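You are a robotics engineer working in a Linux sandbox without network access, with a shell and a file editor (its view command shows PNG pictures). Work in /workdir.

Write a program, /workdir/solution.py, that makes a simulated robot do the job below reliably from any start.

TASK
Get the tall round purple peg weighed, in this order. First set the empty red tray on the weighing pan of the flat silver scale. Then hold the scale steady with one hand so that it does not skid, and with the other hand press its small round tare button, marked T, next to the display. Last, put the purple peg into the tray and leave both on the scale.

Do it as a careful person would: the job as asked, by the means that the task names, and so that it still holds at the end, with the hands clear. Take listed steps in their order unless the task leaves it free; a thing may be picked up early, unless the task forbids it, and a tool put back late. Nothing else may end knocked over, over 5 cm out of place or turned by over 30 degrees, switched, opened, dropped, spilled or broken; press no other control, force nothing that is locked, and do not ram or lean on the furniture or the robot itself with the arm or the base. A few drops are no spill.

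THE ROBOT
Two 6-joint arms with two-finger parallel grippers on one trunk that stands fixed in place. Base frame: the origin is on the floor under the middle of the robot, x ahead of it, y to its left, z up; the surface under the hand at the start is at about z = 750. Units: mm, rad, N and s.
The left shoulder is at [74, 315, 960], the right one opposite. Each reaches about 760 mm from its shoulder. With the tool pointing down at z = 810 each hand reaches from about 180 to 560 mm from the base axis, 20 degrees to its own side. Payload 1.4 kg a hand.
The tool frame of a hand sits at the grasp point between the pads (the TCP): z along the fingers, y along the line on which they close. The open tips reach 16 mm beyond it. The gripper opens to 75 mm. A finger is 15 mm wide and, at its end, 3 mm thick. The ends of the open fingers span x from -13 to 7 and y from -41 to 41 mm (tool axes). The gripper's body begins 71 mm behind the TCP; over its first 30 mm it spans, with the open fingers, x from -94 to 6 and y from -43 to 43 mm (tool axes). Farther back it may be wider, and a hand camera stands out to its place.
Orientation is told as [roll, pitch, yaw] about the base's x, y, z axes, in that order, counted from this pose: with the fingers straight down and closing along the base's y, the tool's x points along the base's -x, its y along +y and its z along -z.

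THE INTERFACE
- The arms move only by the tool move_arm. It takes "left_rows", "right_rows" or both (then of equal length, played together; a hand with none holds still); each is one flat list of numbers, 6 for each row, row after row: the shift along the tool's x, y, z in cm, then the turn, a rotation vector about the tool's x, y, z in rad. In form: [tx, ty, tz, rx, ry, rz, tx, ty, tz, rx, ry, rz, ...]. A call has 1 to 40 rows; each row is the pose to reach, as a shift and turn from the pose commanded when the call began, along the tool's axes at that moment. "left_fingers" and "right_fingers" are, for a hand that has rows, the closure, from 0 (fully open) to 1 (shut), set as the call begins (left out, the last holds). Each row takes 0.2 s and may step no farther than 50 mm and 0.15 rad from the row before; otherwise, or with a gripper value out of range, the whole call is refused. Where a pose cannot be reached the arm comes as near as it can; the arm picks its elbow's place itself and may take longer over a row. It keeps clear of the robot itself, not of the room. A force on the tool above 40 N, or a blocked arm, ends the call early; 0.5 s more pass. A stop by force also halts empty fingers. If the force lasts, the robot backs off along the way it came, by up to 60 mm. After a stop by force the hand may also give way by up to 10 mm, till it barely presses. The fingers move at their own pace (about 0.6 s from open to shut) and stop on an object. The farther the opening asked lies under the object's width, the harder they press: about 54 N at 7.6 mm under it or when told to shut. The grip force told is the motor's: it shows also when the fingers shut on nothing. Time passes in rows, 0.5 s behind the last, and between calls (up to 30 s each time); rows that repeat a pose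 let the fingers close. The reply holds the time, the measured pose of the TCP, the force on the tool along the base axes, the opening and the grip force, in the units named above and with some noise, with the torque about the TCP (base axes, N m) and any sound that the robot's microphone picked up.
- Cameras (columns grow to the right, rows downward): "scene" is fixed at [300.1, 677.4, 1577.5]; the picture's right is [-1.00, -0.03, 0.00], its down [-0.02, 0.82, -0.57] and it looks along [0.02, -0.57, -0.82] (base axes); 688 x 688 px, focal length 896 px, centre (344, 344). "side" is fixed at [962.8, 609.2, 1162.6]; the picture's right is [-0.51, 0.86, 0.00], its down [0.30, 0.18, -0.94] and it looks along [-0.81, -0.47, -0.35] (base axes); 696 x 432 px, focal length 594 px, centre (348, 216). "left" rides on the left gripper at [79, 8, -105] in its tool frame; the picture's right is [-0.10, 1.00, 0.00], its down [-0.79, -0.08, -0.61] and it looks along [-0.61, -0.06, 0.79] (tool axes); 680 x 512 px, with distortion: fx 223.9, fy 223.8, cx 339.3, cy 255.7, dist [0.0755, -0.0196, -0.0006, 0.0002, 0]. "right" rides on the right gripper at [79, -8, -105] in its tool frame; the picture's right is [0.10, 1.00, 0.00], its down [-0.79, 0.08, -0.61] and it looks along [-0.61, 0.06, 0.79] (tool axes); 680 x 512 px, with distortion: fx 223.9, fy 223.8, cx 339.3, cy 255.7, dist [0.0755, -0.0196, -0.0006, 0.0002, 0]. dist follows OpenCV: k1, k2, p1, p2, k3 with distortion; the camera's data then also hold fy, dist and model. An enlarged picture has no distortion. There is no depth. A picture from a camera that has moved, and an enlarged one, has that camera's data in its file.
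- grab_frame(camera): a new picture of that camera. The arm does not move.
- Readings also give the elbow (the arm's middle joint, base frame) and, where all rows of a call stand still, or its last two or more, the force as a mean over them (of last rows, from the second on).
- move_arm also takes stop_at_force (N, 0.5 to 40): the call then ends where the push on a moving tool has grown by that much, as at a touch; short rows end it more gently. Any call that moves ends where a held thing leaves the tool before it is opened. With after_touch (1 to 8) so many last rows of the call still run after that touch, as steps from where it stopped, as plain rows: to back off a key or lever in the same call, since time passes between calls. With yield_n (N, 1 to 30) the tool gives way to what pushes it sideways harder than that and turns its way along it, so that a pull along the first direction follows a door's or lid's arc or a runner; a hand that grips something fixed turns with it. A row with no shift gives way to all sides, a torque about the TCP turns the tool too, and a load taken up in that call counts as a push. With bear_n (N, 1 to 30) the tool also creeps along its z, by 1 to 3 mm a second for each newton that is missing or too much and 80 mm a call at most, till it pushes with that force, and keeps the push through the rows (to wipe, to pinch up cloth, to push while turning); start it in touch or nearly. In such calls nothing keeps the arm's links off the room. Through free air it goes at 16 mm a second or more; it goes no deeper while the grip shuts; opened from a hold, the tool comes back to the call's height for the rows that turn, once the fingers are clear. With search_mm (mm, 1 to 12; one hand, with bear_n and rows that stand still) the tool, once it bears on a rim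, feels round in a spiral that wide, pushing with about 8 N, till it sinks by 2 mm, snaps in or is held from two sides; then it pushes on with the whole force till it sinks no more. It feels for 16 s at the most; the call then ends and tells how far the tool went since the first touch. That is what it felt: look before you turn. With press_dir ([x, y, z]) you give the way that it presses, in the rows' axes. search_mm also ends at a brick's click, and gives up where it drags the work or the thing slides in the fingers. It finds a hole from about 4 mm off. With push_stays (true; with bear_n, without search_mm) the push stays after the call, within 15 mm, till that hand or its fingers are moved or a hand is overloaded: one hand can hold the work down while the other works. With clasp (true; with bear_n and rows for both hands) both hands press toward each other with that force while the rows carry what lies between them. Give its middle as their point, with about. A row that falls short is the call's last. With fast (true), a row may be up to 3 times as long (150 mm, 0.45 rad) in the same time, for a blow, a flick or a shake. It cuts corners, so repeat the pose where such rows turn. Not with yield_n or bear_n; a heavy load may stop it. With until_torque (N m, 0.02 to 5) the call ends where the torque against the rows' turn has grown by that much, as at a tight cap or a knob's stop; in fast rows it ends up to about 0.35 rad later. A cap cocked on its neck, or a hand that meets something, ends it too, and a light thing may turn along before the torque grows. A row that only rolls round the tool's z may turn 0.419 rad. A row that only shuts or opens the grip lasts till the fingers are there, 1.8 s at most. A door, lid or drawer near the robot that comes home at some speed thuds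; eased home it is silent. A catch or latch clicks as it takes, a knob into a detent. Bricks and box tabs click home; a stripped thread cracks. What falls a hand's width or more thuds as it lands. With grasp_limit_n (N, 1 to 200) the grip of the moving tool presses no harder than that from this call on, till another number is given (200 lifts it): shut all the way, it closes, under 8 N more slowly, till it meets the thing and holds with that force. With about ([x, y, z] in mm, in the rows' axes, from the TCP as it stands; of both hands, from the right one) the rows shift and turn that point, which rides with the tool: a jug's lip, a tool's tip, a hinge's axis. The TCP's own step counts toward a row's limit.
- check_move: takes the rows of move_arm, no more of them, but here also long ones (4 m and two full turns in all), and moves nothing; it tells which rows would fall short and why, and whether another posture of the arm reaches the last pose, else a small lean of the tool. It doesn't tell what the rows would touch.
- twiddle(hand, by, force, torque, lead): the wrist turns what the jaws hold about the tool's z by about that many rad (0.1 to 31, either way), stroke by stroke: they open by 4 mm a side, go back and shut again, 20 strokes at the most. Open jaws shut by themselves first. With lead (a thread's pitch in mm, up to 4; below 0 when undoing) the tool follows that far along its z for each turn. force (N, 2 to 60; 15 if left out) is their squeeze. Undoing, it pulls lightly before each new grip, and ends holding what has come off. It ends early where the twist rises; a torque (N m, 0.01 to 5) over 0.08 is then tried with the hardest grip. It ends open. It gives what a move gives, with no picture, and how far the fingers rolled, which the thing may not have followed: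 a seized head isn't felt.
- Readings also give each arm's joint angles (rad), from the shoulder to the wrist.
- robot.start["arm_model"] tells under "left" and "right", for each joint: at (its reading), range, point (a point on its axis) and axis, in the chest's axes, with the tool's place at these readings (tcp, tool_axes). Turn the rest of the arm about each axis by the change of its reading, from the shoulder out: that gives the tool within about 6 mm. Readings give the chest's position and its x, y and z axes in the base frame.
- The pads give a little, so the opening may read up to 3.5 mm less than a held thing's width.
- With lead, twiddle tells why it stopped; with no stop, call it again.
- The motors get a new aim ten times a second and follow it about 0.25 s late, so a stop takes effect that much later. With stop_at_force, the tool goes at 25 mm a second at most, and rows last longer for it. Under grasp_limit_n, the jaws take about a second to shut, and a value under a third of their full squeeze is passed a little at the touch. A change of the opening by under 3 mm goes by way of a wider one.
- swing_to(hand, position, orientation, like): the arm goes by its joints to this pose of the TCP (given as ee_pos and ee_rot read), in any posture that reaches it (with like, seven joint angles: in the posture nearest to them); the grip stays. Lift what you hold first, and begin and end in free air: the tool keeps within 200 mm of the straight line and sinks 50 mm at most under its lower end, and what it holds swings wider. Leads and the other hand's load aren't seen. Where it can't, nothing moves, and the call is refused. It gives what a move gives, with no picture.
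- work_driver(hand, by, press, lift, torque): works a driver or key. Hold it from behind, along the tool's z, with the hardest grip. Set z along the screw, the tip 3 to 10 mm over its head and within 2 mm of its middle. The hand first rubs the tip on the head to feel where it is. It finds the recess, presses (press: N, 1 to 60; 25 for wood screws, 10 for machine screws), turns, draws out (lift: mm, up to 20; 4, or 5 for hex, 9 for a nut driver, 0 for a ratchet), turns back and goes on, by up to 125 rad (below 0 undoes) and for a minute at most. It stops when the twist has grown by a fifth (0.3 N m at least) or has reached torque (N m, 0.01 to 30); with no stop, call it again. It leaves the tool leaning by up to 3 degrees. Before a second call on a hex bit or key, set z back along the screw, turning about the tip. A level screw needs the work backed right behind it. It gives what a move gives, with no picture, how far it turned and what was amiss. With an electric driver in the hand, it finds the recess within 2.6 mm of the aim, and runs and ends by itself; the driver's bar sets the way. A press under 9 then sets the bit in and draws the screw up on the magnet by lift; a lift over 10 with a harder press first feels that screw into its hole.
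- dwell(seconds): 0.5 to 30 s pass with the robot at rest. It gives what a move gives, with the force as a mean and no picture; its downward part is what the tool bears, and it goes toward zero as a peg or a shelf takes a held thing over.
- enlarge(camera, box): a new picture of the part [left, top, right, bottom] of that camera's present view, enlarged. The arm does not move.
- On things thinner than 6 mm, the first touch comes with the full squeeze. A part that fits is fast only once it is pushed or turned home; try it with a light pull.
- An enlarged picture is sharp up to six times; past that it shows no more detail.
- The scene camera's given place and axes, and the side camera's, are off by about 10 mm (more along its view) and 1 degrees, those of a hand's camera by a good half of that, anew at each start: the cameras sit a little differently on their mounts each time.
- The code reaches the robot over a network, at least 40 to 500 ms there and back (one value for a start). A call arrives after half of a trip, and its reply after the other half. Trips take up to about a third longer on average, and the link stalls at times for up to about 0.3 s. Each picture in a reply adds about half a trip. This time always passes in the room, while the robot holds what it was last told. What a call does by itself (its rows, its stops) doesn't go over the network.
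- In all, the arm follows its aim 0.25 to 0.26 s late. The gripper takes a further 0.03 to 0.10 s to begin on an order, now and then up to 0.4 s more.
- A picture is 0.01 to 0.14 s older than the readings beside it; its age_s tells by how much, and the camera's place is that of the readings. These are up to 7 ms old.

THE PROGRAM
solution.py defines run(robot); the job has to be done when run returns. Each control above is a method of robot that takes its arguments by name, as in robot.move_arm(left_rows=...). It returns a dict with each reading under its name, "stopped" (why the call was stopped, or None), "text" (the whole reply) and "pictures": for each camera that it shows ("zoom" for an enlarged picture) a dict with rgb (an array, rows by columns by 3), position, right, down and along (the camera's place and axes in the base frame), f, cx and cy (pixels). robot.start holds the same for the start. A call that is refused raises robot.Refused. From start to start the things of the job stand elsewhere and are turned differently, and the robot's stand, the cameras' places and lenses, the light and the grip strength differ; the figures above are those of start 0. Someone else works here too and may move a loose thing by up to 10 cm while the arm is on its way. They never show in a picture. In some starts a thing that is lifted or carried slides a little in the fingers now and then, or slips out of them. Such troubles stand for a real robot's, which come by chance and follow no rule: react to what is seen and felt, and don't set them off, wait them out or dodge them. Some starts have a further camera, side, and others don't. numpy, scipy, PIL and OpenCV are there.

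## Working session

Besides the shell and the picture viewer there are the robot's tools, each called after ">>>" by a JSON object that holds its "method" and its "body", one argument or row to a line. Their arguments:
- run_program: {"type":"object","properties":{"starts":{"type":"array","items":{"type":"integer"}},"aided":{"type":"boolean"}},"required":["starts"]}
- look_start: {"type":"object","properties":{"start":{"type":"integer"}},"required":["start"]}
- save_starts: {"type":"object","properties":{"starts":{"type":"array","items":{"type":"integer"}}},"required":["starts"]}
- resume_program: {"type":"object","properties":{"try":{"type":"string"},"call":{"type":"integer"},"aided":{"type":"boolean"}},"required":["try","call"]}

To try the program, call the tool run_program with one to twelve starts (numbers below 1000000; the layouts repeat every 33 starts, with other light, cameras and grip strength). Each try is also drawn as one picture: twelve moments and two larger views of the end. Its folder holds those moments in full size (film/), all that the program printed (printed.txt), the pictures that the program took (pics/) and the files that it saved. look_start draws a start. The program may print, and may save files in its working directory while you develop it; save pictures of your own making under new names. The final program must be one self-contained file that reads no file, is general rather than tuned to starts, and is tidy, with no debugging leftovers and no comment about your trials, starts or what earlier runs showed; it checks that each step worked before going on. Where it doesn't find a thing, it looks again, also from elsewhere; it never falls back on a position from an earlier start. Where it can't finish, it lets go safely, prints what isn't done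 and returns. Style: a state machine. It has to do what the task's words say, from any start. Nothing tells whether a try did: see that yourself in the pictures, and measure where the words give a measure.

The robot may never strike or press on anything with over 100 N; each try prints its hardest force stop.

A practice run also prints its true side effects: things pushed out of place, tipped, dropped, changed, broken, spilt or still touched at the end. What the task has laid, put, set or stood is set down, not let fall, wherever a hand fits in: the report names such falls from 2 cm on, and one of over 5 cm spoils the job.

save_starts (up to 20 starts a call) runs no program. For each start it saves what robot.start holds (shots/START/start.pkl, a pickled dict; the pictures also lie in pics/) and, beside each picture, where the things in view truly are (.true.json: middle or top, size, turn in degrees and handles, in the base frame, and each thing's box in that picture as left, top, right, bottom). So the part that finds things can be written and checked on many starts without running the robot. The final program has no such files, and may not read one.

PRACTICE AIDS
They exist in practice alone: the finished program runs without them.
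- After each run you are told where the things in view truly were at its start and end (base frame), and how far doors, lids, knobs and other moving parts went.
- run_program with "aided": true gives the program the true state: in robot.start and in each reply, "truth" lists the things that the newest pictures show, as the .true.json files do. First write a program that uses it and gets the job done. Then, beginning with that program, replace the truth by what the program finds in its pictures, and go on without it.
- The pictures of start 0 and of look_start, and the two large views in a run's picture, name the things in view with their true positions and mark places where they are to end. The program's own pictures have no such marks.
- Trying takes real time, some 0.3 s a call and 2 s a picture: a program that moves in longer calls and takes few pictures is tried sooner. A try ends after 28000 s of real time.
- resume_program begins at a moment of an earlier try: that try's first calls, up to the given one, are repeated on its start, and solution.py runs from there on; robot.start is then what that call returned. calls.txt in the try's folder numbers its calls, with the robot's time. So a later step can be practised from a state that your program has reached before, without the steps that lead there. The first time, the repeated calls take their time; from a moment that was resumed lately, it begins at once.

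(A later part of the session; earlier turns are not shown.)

>>> {"method": "run_program", "body": {
  "starts": [11,2,6,13,18,29,21,24],
  "aided": true
}}

```text
start 11: the program ran to its end; ended at 153 s after 128 calls; force stops 0; side effects: none; picture: runs/018_start11/film.png
truly, at the start (base frame, mm): sorting tray middle [534.0, 203.0, 764.0], turned -107.0 degrees; bench scale pan top [487.0, -33.0, 768.0], turned -100.0 degrees; bench scale middle [469.0, -30.0, 759.0], turned -100.0 degrees; bench scale tare button middle [375.0, -70.0, 769.0], slid to -0.0 (shut 0.0, open 2.0); thick peg middle [269.0, -163.0, 785.0], turned -44.0 degrees; dial middle [320.0, 670.0, 798.0], turned to 0.0 degrees (shut 0.0, open 355.0); kitchen timer middle [320.0, 670.0, 767.0], turned -80.0 degrees; cube middle [346.0, -363.0, 762.0], turned -26.0 degrees; cube middle [275.0, -461.0, 762.0], turned -82.0 degrees; cube middle [395.0, -483.0, 797.0], turned -44.0 degrees; plain wooden block middle [395.0, -477.0, 767.0], turned -63.0 degrees; small spray bottle trigger middle [610.0, 699.0, 930.0], turned to -0.0 degrees (shut 0.0, open 20.0); sponge middle [640.0, 510.0, 766.0]; cube middle [316.0, -518.0, 762.0], turned -64.0 degrees; small spray bottle middle [620.0, 670.0, 862.0], turned -70.0 degrees
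truly, at the end (base frame, mm): sorting tray middle [491.0, -35.0, 782.0], turned -100.0 degrees; bench scale pan top [487.0, -33.0, 768.0], turned -99.0 degrees; bench scale middle [469.0, -30.0, 759.0], turned -99.0 degrees; bench scale tare button middle [375.0, -70.0, 769.0], slid to -0.0 (shut 0.0, open 2.0); thick peg middle [492.0, -36.0, 807.0], turned -74.0 degrees; cube middle [346.0, -363.0, 762.0], turned -26.0 degrees; cube middle [275.0, -461.0, 762.0], turned -82.0 degrees; cube middle [395.0, -483.0, 797.0], turned -44.0 degrees; plain wooden block middle [395.0, -477.0, 767.0], turned -63.0 degrees; cube middle [316.0, -518.0, 762.0], turned -64.0 degrees; cube middle [401.0, -569.0, 787.0], turned -56.0 degrees; cube middle [366.0, -571.0, 762.0], turned -90.0 degrees; cube middle [400.0, -570.0, 762.0], turned -60.0 degrees; cube middle [521.0, -493.0, 762.0], turned -28.0 degrees; cube middle [257.0, -612.0, 762.0], turned -105.0 degrees; plain wooden block middle [512.0, -552.0, 767.0], turned -61.0 degrees
truly, parts that move: bench scale tare button slides from 0 (shut) to 2 (open) mm: -0 at the start, -0 to 2 on the way, -0 at the end; dial turns from 0 (shut) to 355 (open) degrees: 0 at the start, 0 to 0 on the way, 0 at the end; small spray bottle trigger turns from 0 (shut) to 20 (open) degrees: -0 at the start, -0 to -0 on the way, -0 at the end
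INJECTED drop peg 1.0 0.0
set_peg: the right hand was stopped: what the hand held has left it
recover: the peg is not in the fingers, which read 0.0 mm
Done: the peg is in the tray on the tared scale.
calls 127 cpu 10

start 2: the program ran to its end; ended at 257 s after 195 calls; force stops 0; side effects: none; picture: runs/018_start2/film.png
truly, at the start (base frame, mm): sorting tray middle [376.0, 301.0, 764.0], turned -102.0 degrees; bench scale pan top [505.0, 67.0, 768.0], turned -64.0 degrees; bench scale middle [489.0, 59.0, 759.0], turned -64.0 degrees; bench scale tare button middle [436.0, -28.0, 769.0], slid to -0.0 (shut 0.0, open 2.0); thick peg middle [382.0, -182.0, 785.0], turned 41.0 degrees; cube middle [346.0, -363.0, 762.0], turned -26.0 degrees
truly, at the end (base frame, mm): sorting tray middle [507.0, 68.0, 782.0], turned -64.0 degrees; bench scale pan top [505.0, 67.0, 768.0], turned -64.0 degrees; bench scale middle [489.0, 59.0, 759.0], turned -64.0 degrees; bench scale tare button middle [436.0, -29.0, 769.0], slid to -0.0 (shut 0.0, open 2.0); thick peg middle [510.0, 71.0, 807.0], turned 41.0 degrees; cube middle [346.0, -363.0, 762.0], turned -26.0 degrees; cube middle [275.0, -461.0, 762.0], turned -82.0 degrees; cube middle [395.0, -483.0, 797.0], turned -44.0 degrees; plain wooden block middle [395.0, -477.0, 767.0], turned -63.0 degrees; cube middle [316.0, -518.0, 762.0], turned -64.0 degrees; cube middle [401.0, -569.0, 787.0], turned -56.0 degrees; cube middle [366.0, -571.0, 762.0], turned -90.0 degrees; cube middle [400.0, -570.0, 762.0], turned -60.0 degrees; cube middle [521.0, -493.0, 762.0], turned -28.0 degrees; cube middle [257.0, -612.0, 762.0], turned -105.0 degrees; plain wooden block middle [512.0,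 -552.0, 767.0], turned -61.0 degrees
truly, parts that move: bench scale tare button slides from 0 (shut) to 2 (open) mm: -0 at the start, -0 to 2 on the way, -0 at the end; dial turns from 0 (shut) to 355 (open) degrees: 0 at the start, 0 to 0 on the way, 0 at the end
grasp_tray: the tray is somewhere else
set_tray: the left hand does not see the scale
set_tray: the left hand does not see the scale
set_tray: the left hand does not see the scale
set_tray: the left hand does not see the scale
set_tray: the left hand does not see the scale
set_tray: the scale is somewhere else
grasp_peg: the peg is somewhere else
INJECTED drop peg 0.85 0.0
set_peg: the right hand was stopped: what the hand held has left it
recover: the peg is not in the fingers, which read 0.0 mm
Done: the peg is in the tray on the tared scale.
calls 194 cpu 27

start 6: the program ran to its end; ended at 153 s after 130 calls; force stops 0; side effects: none; picture: runs/018_start6/film.png
truly, at the start (base frame, mm): sorting tray middle [409.0, 246.0, 764.0], turned -29.0 degrees; bench scale pan top [478.0, 41.0, 768.0], turned -92.0 degrees; bench scale middle [460.0, 42.0, 759.0], turned -92.0 degrees; bench scale tare button middle [372.0, -10.0, 769.0], slid to -0.0 (shut 0.0, open 2.0); thick peg middle [441.0, -280.0, 785.0], turned -174.0 degrees; cube middle [346.0, -363.0, 762.0], turned -26.0 degrees; cube middle [275.0, -461.0, 762.0], turned -82.0 degrees; cube middle [395.0, -483.0, 797.0], turned -44.0 degrees; plain wooden block middle [395.0, -477.0, 767.0], turned -63.0 degrees
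truly, at the end (base frame, mm): sorting tray middle [486.0, 39.0, 782.0], turned -93.0 degrees; bench scale pan top [478.0, 41.0, 768.0], turned -92.0 degrees; bench scale middle [460.0, 42.0, 759.0], turned -92.0 degrees; bench scale tare button middle [372.0, -10.0, 769.0], slid to -0.0 (shut 0.0, open 2.0); thick peg middle [490.0, 42.0, 807.0], turned -174.0 degrees; cube middle [346.0, -363.0, 762.0], turned -26.0 degrees; cube middle [275.0, -461.0, 762.0], turned -82.0 degrees; cube middle [395.0, -483.0, 797.0], turned -44.0 degrees; plain wooden block middle [395.0, -477.0, 767.0], turned -63.0 degrees; cube middle [316.0, -518.0, 762.0], turned -64.0 degrees; cube middle [401.0, -569.0, 787.0], turned -56.0 degrees; cube middle [366.0, -571.0, 762.0], turned -90.0 degrees; cube middle [400.0, -570.0, 762.0], turned -60.0 degrees; cube middle [521.0, -493.0, 762.0], turned -28.0 degrees; cube middle [257.0, -612.0, 762.0], turned -105.0 degrees; plain wooden block middle [512.0, -552.0, 767.0], turned -61.0 degrees
truly, parts that move: bench scale tare button slides from 0 (shut) to 2 (open) mm: -0 at the start, -0 to 2 on the way, -0 at the end; dial turns from 0 (shut) to 355 (open) degrees: 0 at the start, 0 to 0 on the way, 0 at the end
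grasp_tray: the tray is somewhere else
INJECTED drop peg 0.92 0.0
set_peg: the right hand was stopped: what the hand held has left it
recover: the peg is not in the fingers, which read 0.0 mm
Done: the peg is in the tray on the tared scale.
calls 129 cpu 10

start 13: the program ran to its end; ended at 162 s after 103 calls; force stops 0; side effects: peg thick was dropped, not set down; thick peg was let fall 7 cm into its place; picture: runs/018_start13/film.png
truly, at the start (base frame, mm): sorting tray middle [562.0, 397.0, 764.0], turned -2.0 degrees; bench scale pan top [358.0, 151.0, 768.0], turned -63.0 degrees; bench scale middle [342.0, 143.0, 759.0], turned -63.0 degrees; bench scale tare button middle [290.0, 55.0, 769.0], slid to -0.0 (shut 0.0, open 2.0); thick peg middle [367.0, -127.0, 785.0], turned -47.0 degrees; dial middle [320.0, 720.0, 798.0], turned to 0.0 degrees (shut 0.0, open 355.0); kitchen timer middle [320.0, 720.0, 767.0], turned -80.0 degrees; cube middle [346.0, -313.0, 762.0], turned -26.0 degrees; cube middle [275.0, -411.0, 762.0], turned -82.0 degrees
truly, at the end (base frame, mm): sorting tray middle [359.0, 153.0, 782.0], turned -62.0 degrees; bench scale pan top [358.0, 151.0, 768.0], turned -63.0 degrees; bench scale middle [342.0, 143.0, 759.0], turned -63.0 degrees; bench scale tare button middle [290.0, 55.0, 769.0], slid to -0.0 (shut 0.0, open 2.0); thick peg middle [332.0, 185.0, 786.0], turned 149.0 degrees; cube middle [346.0, -313.0, 762.0], turned -26.0 degrees; cube middle [275.0, -411.0, 762.0], turned -82.0 degrees; cube middle [395.0, -433.0, 797.0], turned -44.0 degrees; plain wooden block middle [395.0, -427.0, 767.0], turned -63.0 degrees; cube middle [316.0, -468.0, 762.0], turned -64.0 degrees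; cube middle [401.0, -519.0, 787.0], turned -56.0 degrees; cube middle [366.0, -521.0, 762.0], turned -90.0 degrees; cube middle [400.0, -520.0, 762.0], turned -60.0 degrees; cube middle [257.0, -562.0, 762.0], turned -105.0 degrees; cube middle [521.0, -443.0, 762.0], turned -28.0 degrees; white cylinder cap middle [465.0, -611.0, 977.0], turned -70.0 degrees
truly, parts that move: bench scale tare button slides from 0 (shut) to 2 (open) mm: -0 at the start, -0 to 2 on the way, -0 at the end; dial turns from 0 (shut) to 355 (open) degrees: 0 at the start, 0 to 0 on the way, 0 at the end
INJECTED drop peg 0.92 0.0
set_peg: the right hand was stopped: what the hand held has left it
recover: the peg is not in the fingers, which read 0.0 mm
Done: the peg is in the tray on the tared scale.
calls 102 cpu 10

start 18: the program ran to its end; ended at 263 s after 190 calls; force stops 0; side effects: none; picture: runs/018_start18/film.png
truly, at the start (base frame, mm): sorting tray middle [482.0, 293.0, 764.0], turned 13.0 degrees; bench scale pan top [372.0, 13.0, 768.0], turned -100.0 degrees; bench scale middle [354.0, 16.0, 759.0], turned -100.0 degrees; bench scale tare button middle [260.0, -23.0, 769.0], slid to -0.0 (shut 0.0, open 2.0); thick peg middle [194.0, -165.0, 785.0], turned 67.0 degrees; dial middle [270.0, 670.0, 798.0], turned to 0.0 degrees (shut 0.0, open 355.0); kitchen timer middle [270.0, 670.0, 767.0], turned -80.0 degrees; cube middle [296.0, -363.0, 762.0], turned -26.0 degrees; small spray bottle middle [570.0, 670.0, 862.0], turned -70.0 degrees; sponge middle [590.0, 510.0, 766.0]; cube middle [345.0, -483.0, 797.0], turned -44.0 degrees; cube middle [225.0, -460.0, 762.0], turned -82.0 degrees; plain wooden block middle [345.0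, -477.0, 767.0], turned -63.0 degrees
truly, at the end (base frame, mm): sorting tray middle [373.0, 12.0, 782.0], turned -100.0 degrees; bench scale pan top [372.0, 13.0, 768.0], turned -100.0 degrees; bench scale middle [354.0, 16.0, 759.0], turned -100.0 degrees; bench scale tare button middle [260.0, -24.0, 769.0], slid to -0.0 (shut 0.0, open 2.0); thick peg middle [377.0, 14.0, 807.0], turned 1.0 degrees; cube middle [296.0, -363.0, 762.0], turned -26.0 degrees; cube middle [345.0, -483.0, 797.0], turned -44.0 degrees; plain wooden block middle [345.0, -477.0, 767.0], turned -63.0 degrees; cube middle [225.0, -460.0, 762.0], turned -82.0 degrees; cube middle [267.0, -518.0, 762.0], turned -63.0 degrees; cube middle [351.0, -569.0, 787.0], turned -56.0 degrees; cube middle [471.0, -493.0, 762.0], turned -28.0 degrees; cube middle [316.0, -571.0, 762.0], turned -90.0 degrees; cube middle [350.0, -570.0, 762.0], turned -60.0 degrees; plain wooden block middle [462.0, -552.0, 767.0], turned -61.0 degrees; cube middle [207.0, -611.0, 762.0], turned -105.0 degrees
truly, parts that move: bench scale tare button slides from 0 (shut) to 2 (open) mm: -0 at the start, -0 to 2 on the way, -0 at the end; dial turns from 0 (shut) to 355 (open) degrees: 0 at the start, 0 to 0 on the way, 0 at the end
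check_tare: the scale does not show zero
INJECTED drop peg 0.92 0.0
set_peg: the right hand was stopped: what the hand held has left it
recover: the peg is not in the fingers, which read 0.0 mm
Done: the peg is in the tray on the tared scale.
calls 189 cpu 16

start 29: the program ran to its end; ended at 267 s after 192 calls; force stops 0; side effects: none; picture: runs/018_start29/film.png
truly, at the start (base frame, mm): sorting tray middle [538.0, 172.0, 764.0], turned -169.0 degrees; bench scale pan top [569.0, -60.0, 768.0], turned -75.0 degrees; bench scale middle [552.0, -65.0, 759.0], turned -75.0 degrees; bench scale tare button middle [484.0, -141.0, 769.0], slid to -0.0 (shut 0.0, open 2.0); thick peg middle [258.0, -289.0, 785.0], turned 86.0 degrees; dial middle [320.0, 620.0, 798.0], turned to 0.0 degrees (shut 0.0, open 355.0); kitchen timer middle [320.0, 620.0, 767.0], turned -80.0 degrees; cube middle [346.0, -413.0, 762.0], turned -26.0 degrees; cube middle [395.0, -533.0, 797.0], turned -44.0 degrees; cube middle [275.0, -511.0, 762.0], turned -82.0 degrees; plain wooden block middle [395.0, -527.0, 767.0], turned -63.0 degrees; small spray bottle trigger middle [610.0, 649.0, 930.0], turned to -0.0 degrees (shut 0.0, open 20.0); small spray bottle middle [620.0, 620.0, 862.0], turned -70.0 degrees; cube middle [316.0, -568.0, 762.0], turned -64.0 degrees; sponge middle [640.0, 460.0, 766.0]; cube middle [521.0, -543.0, 762.0], turned -28.0 degrees
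truly, at the end (base frame, mm): sorting tray middle [573.0, -56.0, 782.0], turned 107.0 degrees; bench scale pan top [569.0, -60.0, 768.0], turned -75.0 degrees; bench scale middle [552.0, -65.0, 759.0], turned -75.0 degrees; bench scale tare button middle [484.0, -141.0, 769.0], slid to -0.0 (shut 0.0, open 2.0); thick peg middle [575.0, -61.0, 786.0], turned 147.0 degrees; cube middle [346.0, -413.0, 762.0], turned -26.0 degrees; cube middle [275.0, -511.0, 762.0], turned -82.0 degrees; cube middle [395.0, -533.0, 797.0], turned -44.0 degrees; plain wooden block middle [395.0, -527.0, 767.0], turned -63.0 degrees; cube middle [316.0, -568.0, 762.0], turned -64.0 degrees; dial middle [320.0, 620.0, 798.0], turned to 0.0 degrees (shut 0.0, open 355.0); kitchen timer middle [320.0, 620.0, 767.0], turned -80.0 degrees; cube middle [401.0, -619.0, 787.0], turned -56.0 degrees; cube middle [366.0, -621.0, 762.0], turned -90.0 degrees; cube middle [400.0, -620.0, 762.0], turned -60.0 degrees; cube middle [521.0, -543.0, 762.0], turned -28.0 degrees
truly, parts that move: bench scale tare button slides from 0 (shut) to 2 (open) mm: -0 at the start, -0 to 2 on the way, -0 at the end; dial turns from 0 (shut) to 355 (open) degrees: 0 at the start, 0 to 0 on the way, 0 at the end; small spray bottle trigger turns from 0 (shut) to 20 (open) degrees: -0 at the start, -0 to -0 on the way, -0 at the end
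INJECTED drop peg 0.85 0.0
set_peg: the right hand was stopped: what the hand held has left it
recover: the peg is not in the fingers, which read 0.0 mm
grasp_peg: the right hand does not see the peg
grasp_peg: something has come in the way
grasp_peg: there is no way to take the peg
grasp_peg: the right hand does not see the peg
Done: the peg is in the tray on the tared scale.
calls 191 cpu 24

start 21: the program ran to its end; ended at 205 s after 134 calls; force stops 0; side effects: none; picture: runs/018_start21/film.png
truly, at the start (base frame, mm): sorting tray middle [430.0, 274.0, 764.0], turned -125.0 degrees; bench scale pan top [330.0, 18.0, 768.0], turned -100.0 degrees; bench scale middle [312.0, 21.0, 759.0], turned -100.0 degrees; bench scale tare button middle [218.0, -19.0, 769.0], slid to -0.0 (shut 0.0, open 2.0); thick peg middle [309.0, -198.0, 785.0], turned 18.0 degrees; cube middle [296.0, -363.0, 762.0], turned -26.0 degrees; sponge middle [590.0, 510.0, 766.0]
truly, at the end (base frame, mm): sorting tray middle [329.0, 20.0, 782.0], turned 81.0 degrees; bench scale pan top [330.0, 18.0, 768.0], turned -100.0 degrees; bench scale middle [312.0, 21.0, 759.0], turned -100.0 degrees; bench scale tare button middle [218.0, -19.0, 769.0], slid to -0.0 (shut 0.0, open 2.0); thick peg middle [329.0, 20.0, 786.0], turned 162.0 degrees; cube middle [296.0, -363.0, 762.0], turned -26.0 degrees; cube middle [345.0, -483.0, 797.0], turned -44.0 degrees; cube middle [225.0, -461.0, 762.0], turned -82.0 degrees; plain wooden block middle [345.0, -477.0, 767.0], turned -63.0 degrees; cube middle [266.0, -518.0, 762.0], turned -64.0 degrees; cube middle [351.0, -569.0, 787.0], turned -56.0 degrees; cube middle [471.0, -493.0, 762.0], turned -28.0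 degrees; cube middle [316.0, -571.0, 762.0], turned -90.0 degrees; cube middle [350.0, -570.0, 762.0], turned -60.0 degrees; plain wooden block middle [462.0, -552.0, 767.0], turned -61.0 degrees; white cylinder cap middle [415.0, -661.0, 977.0], turned -70.0 degrees
truly, parts that move: bench scale tare button slides from 0 (shut) to 2 (open) mm: -0 at the start, -0 to 2 on the way, -0 at the end; dial turns from 0 (shut) to 355 (open) degrees: 0 at the start, 0 to 0 on the way, 0 at the end
INJECTED drop peg 0.92 0.0
set_peg: the right hand was stopped: what the hand held has left it
recover: the peg is not in the fingers, which read 0.0 mm
set_peg: the peg stops 12 mm over its place
Done: the peg is in the tray on the tared scale.
calls 133 cpu 14

start 24: the program ran to its end; ended at 147 s after 130 calls; force stops 0; side effects: none; picture: runs/018_start24/film.png
truly, at the start (base frame, mm): sorting tray middle [515.0, 320.0, 764.0], turned 10.0 degrees; bench scale pan top [408.0, -2.0, 768.0], turned -86.0 degrees; bench scale middle [390.0, -3.0, 759.0], turned -86.0 degrees; bench scale tare button middle [308.0, -63.0, 769.0], slid to -0.0 (shut 0.0, open 2.0); thick peg middle [428.0, -138.0, 785.0], turned 148.0 degrees; dial middle [320.0, 620.0, 798.0], turned to 0.0 degrees (shut 0.0, open 355.0); kitchen timer middle [320.0, 620.0, 767.0], turned -80.0 degrees; small spray bottle trigger middle [610.0, 649.0, 930.0], turned to -0.0 degrees (shut 0.0, open 20.0); cube middle [346.0, -413.0, 762.0], turned -26.0 degrees; small spray bottle middle [620.0, 620.0, 862.0], turned -70.0 degrees
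truly, at the end (base frame, mm): sorting tray middle [408.0, -4.0, 782.0], turned -86.0 degrees; bench scale pan top [408.0, -2.0, 768.0], turned -86.0 degrees; bench scale middle [390.0, -3.0, 759.0], turned -86.0 degrees; bench scale tare button middle [308.0, -64.0, 769.0], slid to -0.0 (shut 0.0, open 2.0); thick peg middle [408.0, -3.0, 807.0], turned 144.0 degrees; cube middle [346.0, -413.0, 762.0], turned -26.0 degrees; cube middle [275.0, -511.0, 762.0], turned -82.0 degrees; cube middle [395.0, -533.0, 797.0], turned -44.0 degrees; plain wooden block middle [395.0, -527.0, 767.0], turned -63.0 degrees; cube middle [316.0, -568.0, 762.0], turned -64.0 degrees; dial middle [320.0, 620.0, 798.0], turned to 0.0 degrees (shut 0.0, open 355.0); kitchen timer middle [320.0, 620.0, 767.0], turned -80.0 degrees; cube middle [401.0, -619.0, 787.0], turned -56.0 degrees; cube middle [366.0, -621.0, 762.0], turned -90.0 degrees; cube middle [400.0, -620.0, 762.0], turned -60.0 degrees; cube middle [521.0, -543.0, 762.0], turned -28.0 degrees
truly, parts that move: bench scale tare button slides from 0 (shut) to 2 (open) mm: -0 at the start, -0 to 2 on the way, -0 at the end; dial turns from 0 (shut) to 355 (open) degrees: 0 at the start, 0 to 0 on the way, 0 at the end; small spray bottle trigger turns from 0 (shut) to 20 (open) degrees: -0 at the start, -0 to -0 on the way, -0 at the end
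grasp_tray: the tray is somewhere else
INJECTED drop peg 0.92 0.0
set_peg: the right hand was stopped: what the hand held has left it
recover: the peg is not in the fingers, which read 0.0 mm
Done: the peg is in the tray on the tared scale.
calls 129 cpu 11
```

```bash
cd /workdir; wc -l solution.py src/*; ls runs | tail -8; cat dev/replay.py; cat dev/pics.py; sed -n 1,90p runs/018_start2/calls.txt | cut -c1-150
```

```text
  1574 solution.py
   117 src/a_geometry.py
   249 src/b_vision.py
   197 src/c_find.py
   264 src/d_hand.py
   173 src/e_plan.py
   178 src/f_sight.py
   330 src/g_job.py
    28 src/z_dev.py
  3110 total
018_start11
018_start13
018_start18
018_start2
018_start21
018_start24
018_start29
018_start6
"""replay.py RUN [pics] : runs the run's own solution.py against its recorded log, printing a trace; overlays -> m.png"""
import glob, pickle, sys, types, re
import numpy as np, cv2
np.set_printoptions(precision=2,suppress=True,linewidth=200)
class End(BaseException): pass
def unpack(rep):
    rep=dict(rep)
    if rep.get('pictures'): rep['pictures']={k:{**p,'rgb':cv2.imdecode(p['rgb'],1)} for k,p in rep['pictures'].items()}
    return rep
class Fake:
    class Refused(Exception): pass
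    def __init__(s,log,v): s.log=log; s.i=0; s.start=unpack(log[0][2]); s.v=v; s.pic=None
    def __getattr__(s,name):
        def f(**k):
            s.i+=1
            if s.i>=len(s.log): raise End('log ended')
            n,kk,rep=s.log[s.i]
            if n!=name: raise End(f'diverged at {s.i}: {name} vs {n}')
            if isinstance(rep,str): print(s.i,'REFUSED',rep); raise s.Refused(rep)
            rep=unpack(rep)
            if rep.get('pictures'): s.pic=list(rep['pictures'].values())[0]
            if s.v and name in('move_arm','dwell'):
                h='left' if 'left_rows' in kk else 'right'
                rows=np.array(kk.get(h+'_rows',[0]*6)).reshape(-1,6)
                ex={a:(round(b,2) if isinstance(b,float) else b) for a,b in kk.items() if 'rows' not in a and a!='press_dir'}
                tx=[l for l in rep['text'].split('\n') if 'out of reach' in l or 'short' in l or 'heard' in l or 'clear of' in l]
                print(f"{s.i:3d} {rep['time']:.0f}s {h[0]} n{len(rows)} d{np.round(rows[-1,:3]*10).astype(int)} {ex or ''} -> {np.round(rep[h+'_ee_pos']).astype(int)} F{np.round(rep[h+'_force']).astype(int)} w{rep[h+'_grip_width']}",rep['stopped'] or '',*tx)
            return rep
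        return f
def base(view,pic):
    rgb=pic['rgb']
    if pic.get('dist') is not None:
        lens=np.array([[view.focal[0],0,view.centre[0]],[0,view.focal[1],view.centre[1]],[0,0,1]]); rgb=cv2.undistort(rgb,lens,np.asarray(pic['dist'],float))
    im=rgb[...,::-1].copy(); im[view.hidden>0]=im[view.hidden>0]//2+np.array([60,0,0],'u1'); return im
def draw(im,view,kind,pose,col=(0,255,0)):
    for edges in ({r[-1][0] for r in kind.recipes} if hasattr(kind,'recipes') else getattr(kind,'models',None) or [kind.edges]):
      for e in edges(view,pose):
        for u in view.project(e.points@pose[:3,:3].T+pose[:3,3]):
            if np.abs(u).max()<5000: cv2.circle(im,(int((u[0]+.5)*8-4),int((u[1]+.5)*8-4)),8,col,-1,cv2.LINE_AA,3)
    return im
def sheet(L,name='/workdir/dev/m.png',n=4,size=(476,358)):
    L=[cv2.resize(x,size,interpolation=cv2.INTER_AREA) for x in L]
    while len(L)%n: L.append(L[0]*0)
    cv2.imwrite(name,np.vstack([np.hstack(L[i:i+n]) for i in range(0,len(L),n)]))
def folder(run): return sorted(glob.glob(f'/workdir/runs/{run}') or glob.glob(f'/workdir/runs/{run}*'))[0]
def replay(run,v=True,show=None):
    d=folder(run); log=pickle.load(open(d+'/log.pkl','rb')); R=Fake(log,v); ims={}; cases=[]
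    G={'__name__':'sol'}; exec(compile(open(d+'/solution.py').read(),'sol','exec'),G); S=types.SimpleNamespace(**G)
    np.set_printoptions(precision=2,suppress=True,linewidth=200)
    bm=G['best_match']; cd=G['count_digits']; vw=S.Sight.view; inv=np.linalg.inv
    def view(self,c,box=None):
        x=vw(self,c,box); x.n=R.i
        if show and R.i in show: ims[R.i]=base(x,R.pic); cv2.putText(ims[R.i],f'{R.i} {c}',(5,25),0,0.8,(0,255,255),2)
        return x
    def best(view,kind,g,*a,**k):
        first=[]
        def gen():
            for x in g: first.append(x.copy()); yield x
        m=bm(view,kind,gen(),*a,**k)
        if m and view.n in ims: draw(ims[view.n],view,kind,m.pose)
        t=''; k2=k.get('tilt')==0.1 or getattr(view,'spread',None) is G.get('LOAD_SPREAD',0)
        if m and k2:
            h=J.sight.hands[view.source]; l=m.pose if 'LOAD_SPREAD' in G else inv(h.tool)@m.pose; t=f' LOAD {l[:3,3].round(1)}'
        cases.append(dict(run=d,n=view.n,source=view.source,kind=kind.name,guesses=first,kw=k,camera=view.camera.copy(),pivot=None if view.pivot is None else view.pivot.copy(),hidden=np.packbits(view.hidden),q=m.quality if m else 0,pose=m.pose if m else None,state=state[0],load=k2))
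        if v and (m or k2): print(f'      pic{view.n} {view.source} {kind.name}',f'q{m.quality:.2f} {m.pose[:3,3].round().astype(int)} yaw{np.degrees(S.yaw_of(m.pose)):.0f} lean{S.lean_of(m.pose):.2f}{t}' if m else 'none')
        return m
    def count(view,p):
        c=cd(view,p)
        if v: print(f'      pic{view.n} digits',c)
        return c
    G['best_match'],G['count_digits'],S.Sight.view=best,count,view
    if not v: G['print']=lambda *a:None
    J=S.Job(R); state=['']
    for n in 'prepare recover survey grasp_tray set_tray put_back inspect hold_scale press_tare check_tare grasp_peg set_peg finish give_up'.split():
        def w(f,n):
            def g():
                state[0]=n
                if v: print('==',n,'tilt',[np.degrees(S.rotvec(h.tilt)[:2]).round(1).tolist()+[round(float(h.rise),1)] for h in J.hands])
                return f()
            g.__name__=n; return g
        setattr(J,n,w(getattr(J,n),n))
    try: J.run()
    except End as e: print('END',e)
    if show: sheet([ims[i] for i in show if i in ims])
    pickle.dump(cases,open(d+'/cases.pkl','wb'))
    return J,cases,log
if __name__=='__main__':
    show=eval(sys.argv[2]) if len(sys.argv)>2 else None
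    replay(sys.argv[1],True,show)
"""pics.py run:idx ... raw recorded pictures"""
from replay import *
L=[]; logs={}
for a in sys.argv[1:]:
    r,ids=a.split(':'); log=logs.setdefault(r,pickle.load(open(folder(r)+'/log.pkl','rb')))
    for i in ids.split(','):
        p=list(unpack(log[int(i)][2])['pictures'].values())[0]; im=p['rgb'][...,::-1].copy(); cv2.putText(im,f'{r}:{i}',(5,25),0,0.8,(0,255,255),2); L.append(im)
sheet(L,n=min(3,len(L)),size=(600,452))
1 1.8 s move_arm
2 5.0 s move_arm
3 5.3 s enlarge
4 5.8 s enlarge
5 6.2 s grab_frame
6 6.6 s grab_frame
7 7.0 s grab_frame
8 7.4 s grab_frame
9 8.4 s enlarge
10 9.4 s enlarge
11 10.0 s enlarge
12 15.4 s move_arm
13 17.0 s move_arm
14 17.2 s grab_frame
15 19.2 s move_arm
16 20.4 s move_arm
17 20.7 s grab_frame
18 22.5 s move_arm
19 22.8 s grab_frame
20 25.7 s move_arm
21 25.9 s grab_frame
22 27.7 s move_arm
23 29.0 s move_arm
24 30.6 s move_arm
25 30.8 s grab_frame
26 34.9 s move_arm
27 35.1 s grab_frame
28 35.7 s grab_frame
29 36.2 s grab_frame
30 36.6 s grab_frame
31 37.0 s grab_frame
32 39.0 s enlarge
33 39.6 s enlarge
34 41.3 s move_arm
35 41.5 s grab_frame
36 42.4 s grab_frame
37 42.8 s grab_frame
38 43.2 s grab_frame
39 43.6 s grab_frame
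40 45.7 s enlarge
41 46.2 s enlarge
42 47.8 s move_arm
43 48.1 s grab_frame
44 48.9 s grab_frame
45 49.3 s grab_frame
46 49.7 s grab_frame
47 50.2 s grab_frame
48 51.8 s enlarge
49 52.3 s enlarge
50 53.9 s move_arm
51 54.1 s grab_frame
52 54.9 s grab_frame
53 55.4 s grab_frame
54 55.8 s grab_frame
55 56.3 s grab_frame
56 57.9 s enlarge
57 58.6 s enlarge
58 62.3 s move_arm
59 65.0 s move_arm
60 67.0 s move_arm
61 68.6 s move_arm
62 70.2 s move_arm
63 71.6 s move_arm
64 73.2 s move_arm
65 73.5 s grab_frame
66 74.0 s grab_frame
67 74.4 s grab_frame
68 74.8 s grab_frame
69 76.2 s enlarge
70 77.3 s enlarge
71 77.8 s enlarge
72 80.5 s move_arm
73 81.7 s move_arm
74 83.2 s move_arm
75 84.4 s move_arm
76 84.6 s grab_frame
77 86.4 s move_arm
78 86.7 s grab_frame
79 89.8 s move_arm
80 90.0 s grab_frame
81 91.8 s move_arm
82 93.2 s move_arm
83 94.7 s move_arm
84 95.0 s grab_frame
85 98.3 s move_arm
86 98.6 s grab_frame
87 99.6 s grab_frame
88 100.1 s grab_frame
89 100.5 s grab_frame
90 101.0 s grab_frame
```

View /workdir/runs/018_start2/film.png

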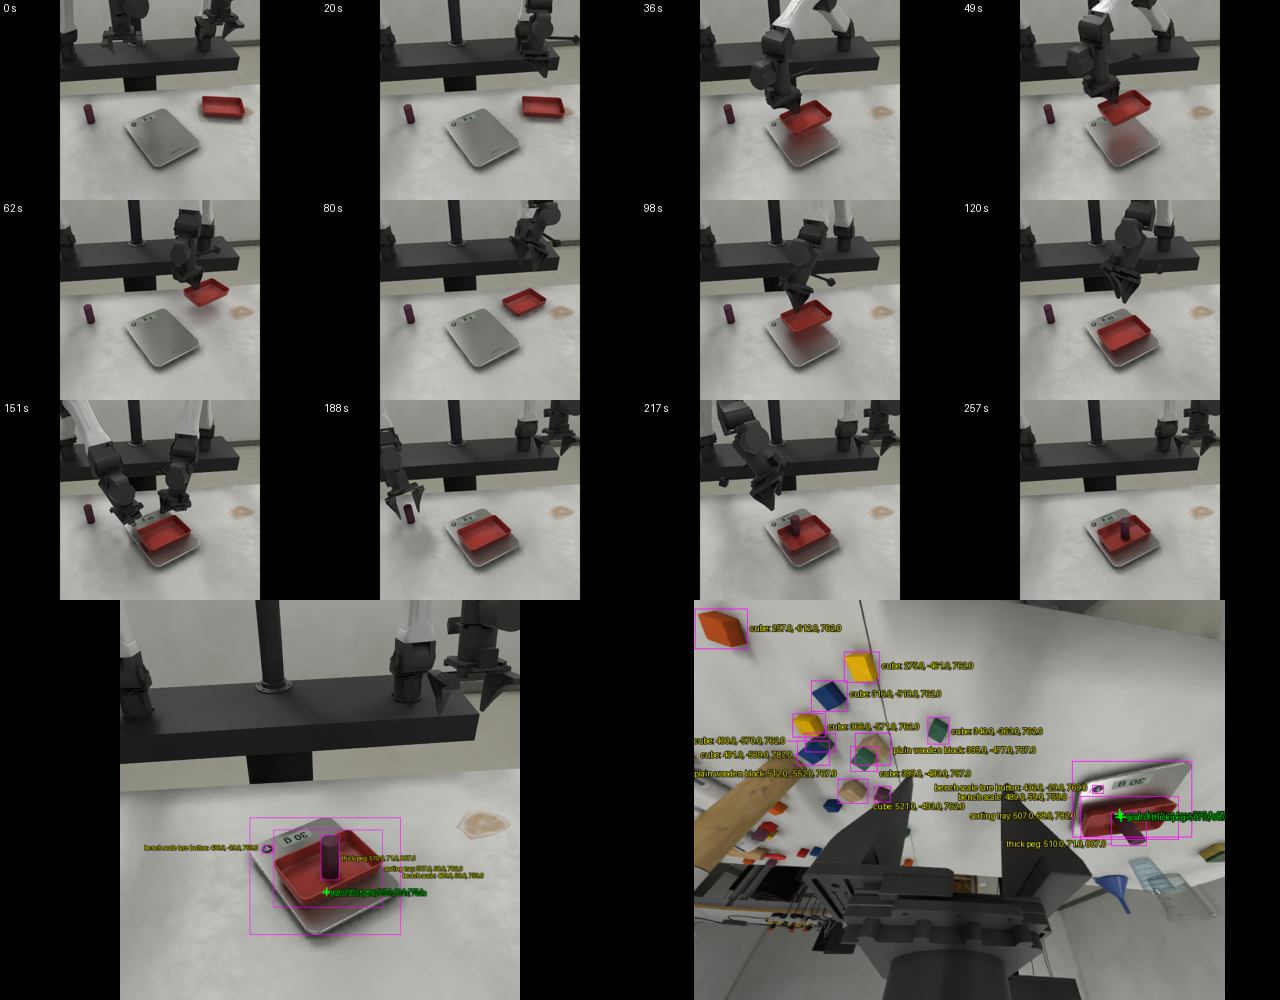

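```bash
cd /workdir/dev; python3 replay.py 018_start2 "[25,27,35,43,51,86,93,95]" > /tmp/r2.txt 2>&1; sed -n 1,125p /tmp/r2.txt | cut -c1-170
```

```text
== prepare tilt [[0.0, 0.0, 0.0], [0.0, 0.0, 0.0]]
  1 2s l n5 d[ 1 76 66]  -> [300 331 951] F[2 0 0] w75.1 
  2 5s r n12 d[ -30 -290   22]  -> [ 299 -330  949] F[0 1 1] w75.1 
== survey tilt [[0.0, 0.0, 0.0], [0.0, 0.0, 0.0]]
      pic5 left scale q0.96 [487  65 747] yaw-64 lean0.02
      pic6 right scale q0.93 [488  57 746] yaw-64 lean0.01
      pic7 scene scale q0.99 [476  62 781] yaw-64 lean0.03
      pic8 side scale q0.85 [478  72 754] yaw-64 lean0.02
      pic9 scene scale q0.99 [472  62 778] yaw-63 lean0.03
      pic5 left tray q0.94 [376 303 748] yaw78 lean0.02
      pic7 scene tray q1.00 [354 304 783] yaw78 lean0.02
      pic8 side tray q0.98 [377 299 745] yaw77 lean0.01
      pic10 scene tray q1.00 [353 305 782] yaw78 lean0.02
      pic6 right peg q1.00 [ 386 -180  740] yaw2 lean0.02
      pic7 scene peg q1.00 [ 353 -184  763] yaw-2 lean0.02
      pic8 side peg q0.89 [ 402 -248  755] yaw-69 lean1.58
      pic11 scene peg q1.00 [ 365 -180  772] yaw1 lean0.02
== grasp_tray tilt [[0.0, 0.0, 0.0], [0.0, 0.0, 0.0]]
 12 15s l n22 d[57  5 60]  -> [253 336 883] F[ 0 -1  0] w75.1 
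 13 17s l n3 d[0 0 0] {'left_fingers': 0.44} -> [253 336 883] F[0 0 0] w42.0 
      pic14 left tray q0.98 [375 300 749] yaw78 lean0.01
grasp_tray: the tray is somewhere else
== grasp_tray tilt [[-0.2, 0.5, 2.2], [0.0, 0.0, 0.0]]
 15 19s l n4 d[-10  68  12]  -> [316 310 877] F[-2  1  0] w42.0 
 16 20s l n2 d[ 3 -4 -4]  -> [316 313 882] F[ 2 -2  0] w42.0 
      pic17 left tray q1.00 [375 300 751] yaw78 lean0.01
 18 22s l n4 d[-2 -4 71]  -> [324 312 815] F[0 0 2] w42.0 
      pic19 left tray q1.00 [376 299 750] yaw78 lean0.00
 20 26s l n3 d[-3  2 44] {'stop_at_force': 18} -> [328 307 770] F[2 1 2] w42.0 
      pic21 left tray q1.00 [375 299 751] yaw78 lean0.02
 22 28s l n3 d[0 0 0] {'left_fingers': 1.0} -> [330 307 769] F[0 1 1] w2.0 
 23 29s l n3 d[0 0 0] {'left_fingers': 1.0} -> [330 307 769] F[0 1 1] w2.0 
 24 31s l n4 d[  1  13 -53]  -> [328 307 818] F[ 0  1 -4] w2.0 
      pic25 left tray q1.00 [ 2 44 28] yaw-0 lean3.02 LOAD [ 2.2 44.2 27.8]
== set_tray tilt [[-0.1, -0.8, 0.0], [0.0, 0.0, 0.0]]
 26 35s l n15 d[-229  140   25]  -> [423  52 818] F[-4  4  0] w2.0 
      pic27 left tray q1.00 [ 2 44 28] yaw-0 lean3.02 LOAD [ 2.2 44.1 28. ]
set_tray: the left hand does not see the scale
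== recover tilt [[-0.1, -0.8, 0.0], [0.0, 0.0, 0.0]]
== survey tilt [[-0.1, -0.8, 0.0], [0.0, 0.0, 0.0]]
      pic29 right scale q0.90 [490  59 745] yaw-64 lean0.01
      pic30 scene scale q0.93 [465  62 772] yaw-63 lean0.02
      pic31 side scale q0.62 [453  98 776] yaw-65 lean0.01
      pic32 scene scale q0.99 [467  62 773] yaw-63 lean0.02
      pic29 right peg q1.00 [ 387 -180  740] yaw2 lean0.02
      pic30 scene peg q1.00 [ 354 -184  764] yaw-1 lean0.02
      pic31 side peg q0.99 [ 383 -197  739] yaw-9 lean0.00
      pic33 scene peg q1.00 [ 365 -180  772] yaw2 lean0.02
== set_tray tilt [[-0.1, -0.8, 0.0], [0.0, 0.0, 0.0]]
 34 41s l n3 d[ -3  -3 -29]  -> [417  48 835] F[ 1  0 -3] w2.0 
      pic35 left tray q1.00 [ 2 44 28] yaw-0 lean3.02 LOAD [ 2.2 44.1 28. ]
set_tray: the left hand does not see the scale
== recover tilt [[-0.1, -0.8, 0.0], [0.0, 0.0, 0.0]]
== survey tilt [[-0.1, -0.8, 0.0], [0.0, 0.0, 0.0]]
      pic37 right scale q0.91 [490  59 745] yaw-64 lean0.02
      pic38 scene scale q0.90 [465  62 773] yaw-63 lean0.02
      pic39 side scale q0.67 [ 467 -423  751] yaw-68 lean0.04
      pic40 scene scale q0.95 [467  62 773] yaw-63 lean0.02
      pic37 right peg q1.00 [ 386 -180  741] yaw2 lean0.02
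      pic38 scene peg q1.00 [ 353 -184  764] yaw-3 lean0.03
      pic39 side peg q1.00 [ 386 -205  736] yaw-10 lean0.00
      pic41 scene peg q1.00 [ 365 -180  772] yaw0 lean0.02
== set_tray tilt [[-0.1, -0.8, 0.0], [0.0, 0.0, 0.0]]
 42 48s l n3 d[  3   8 -22]  -> [418  51 858] F[ 0 -1 -2] w2.0 
      pic43 left tray q1.00 [ 2 44 28] yaw-0 lean3.02 LOAD [ 2.2 44.1 28. ]
set_tray: the left hand does not see the scale
== recover tilt [[-0.1, -0.8, 0.0], [0.0, 0.0, 0.0]]
== survey tilt [[-0.1, -0.8, 0.0], [0.0, 0.0, 0.0]]
      pic45 right scale q0.88 [489  59 745] yaw-64 lean0.01
      pic46 scene scale q0.94 [466  62 773] yaw-63 lean0.03
      pic47 side scale q0.86 [485  61 749] yaw-64 lean0.02
      pic48 scene scale q0.96 [468  62 774] yaw-63 lean0.03
      pic45 right peg q1.00 [ 386 -180  741] yaw3 lean0.02
      pic46 scene peg q1.00 [ 354 -184  764] yaw-1 lean0.02
      pic47 side peg q1.00 [ 385 -201  737] yaw-10 lean0.01
      pic49 scene peg q1.00 [ 365 -180  772] yaw1 lean0.02
== set_tray tilt [[-0.1, -0.8, 0.0], [0.0, 0.0, 0.0]]
 50 54s l n3 d[ -3  -3 -21]  -> [416  47 879] F[-1  0 -3] w2.0 
      pic51 left tray q1.00 [ 2 44 28] yaw-0 lean3.02 LOAD [ 2.2 44.1 28. ]
set_tray: the left hand does not see the scale
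== recover tilt [[-0.1, -0.8, 0.0], [0.0, 0.0, 0.0]]
== survey tilt [[-0.1, -0.8, 0.0], [0.0, 0.0, 0.0]]
      pic53 right scale q0.86 [488  57 746] yaw-64 lean0.01
      pic54 scene scale q0.98 [470  61 777] yaw-64 lean0.04
      pic55 side scale q0.90 [481  68 751] yaw-64 lean0.01
      pic56 scene scale q0.96 [470  61 776] yaw-64 lean0.05
      pic53 right peg q1.00 [ 386 -180  741] yaw3 lean0.02
      pic54 scene peg q1.00 [ 353 -184  764] yaw-1 lean0.02
      pic55 side peg q1.00 [ 383 -198  739] yaw-9 lean0.00
      pic57 scene peg q1.00 [ 365 -180  772] yaw1 lean0.02
== set_tray tilt [[-0.1, -0.8, 0.0], [0.0, 0.0, 0.0]]
== put_back tilt [[-0.1, -0.8, 0.0], [0.0, 0.0, 0.0]]
 58 62s l n13 d[207 -36  63]  -> [300 219 818] F[ 2 -3 -1] w2.0 
 59 65s l n4 d[  0 -12  43] {'stop_at_force': 18} -> [298 216 779] F[1 1 2] w2.0 
 60 67s l n6 d[0 0 0] {'bear_n': 2} -> [298 215 772] F[-1  1  2] w2.0 
 61 69s l n3 d[0 0 0] {'left_fingers': 0.55} -> [297 216 771] F[0 0 1] w34.2 
 62 70s l n4 d[ -3   5 -68]  -> [293 213 833] F[ 3 -1 -2] w34.2 
== recover tilt [[-0.1, -0.8, 0.0], [0.0, 0.0, 0.0]]
 63 72s l n3 d[  0   6 -51]  -> [292 213 884] F[ 2 -1 -2] w34.2 
 64 73s l n3 d[0 0 0] {'left_fingers': 0.0} -> [293 212 886] F[-1  1 -2] w74.8 
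== survey tilt [[-0.1, -0.8, 0.0], [0.0, 0.0, 0.0]]
      pic66 right scale q0.94 [488  58 746] yaw-64 lean0.02
      pic67 scene scale q0.99 [476  62 781] yaw-64 lean0.03
      pic68 side scale q0.86 [481  68 751] yaw-65 lean0.02
      pic69 scene scale q1.00 [470  62 776] yaw-63 lean0.03
      pic65 left tray q1.00 [341 238 749] yaw117 lean0.01
      pic67 scene tray q0.99 [308 247 776] yaw117 lean0.02
      pic68 side tray q1.00 [336 243 749] yaw117 lean0.02
      pic70 left tray q1.00 [341 238 749] yaw117 lean0.01
      pic66 right peg q1.00 [ 386 -180  741] yaw2 lean0.02
      pic67 scene peg q1.00 [ 353 -184  763] yaw-1 lean0.02
      pic68 side peg q0.87 [ 519 -514  753] yaw-83 lean1.57
      pic71 scene peg q1.00 [ 365 -180  772] yaw1 lean0.03
== grasp_tray tilt [[-0.1, -0.8, 0.0], [0.0, 0.0, 0.0]]
 72 80s l n8 d[65 -8  4]  -> [262 267 884] F[ 0 -2  0] w74.8 
 73 82s l n2 d[14 -3 20]  -> [258 268 860] F[0 0 2] w74.8 
 74 83s l n3 d[0 0 0] {'left_fingers': 0.44} -> [258 267 859] F[1 1 1] w41.8 
 75 84s l n2 d[-9  7 -7]  -> [261 267 867] F[ 0  1 -2] w41.8 
      pic76 left tray q0.98 [341 238 752] yaw117 lean0.01
 77 86s l n4 d[ 7 -7 71]  -> [283 237 809] F[-2  2  2] w41.8 
      pic78 left tray q0.97 [340 236 749] yaw117 lean0.01
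 79 90s l n3 d[-7  5 46] {'stop_at_force': 18} -> [298 215 772] F[-2  2  2] w41.8 
      pic80 left tray q1.00 [341 236 750] yaw117 lean0.01
 81 92s l n3 d[0 0 0] {'left_fingers': 1.0} -> [301 214 773] F[-2  1  2] w2.0 
 82 93s l n3 d[0 0 0] {'left_fingers': 1.0} -> [301 215 773] F[-1  1  1] w2.0 
```

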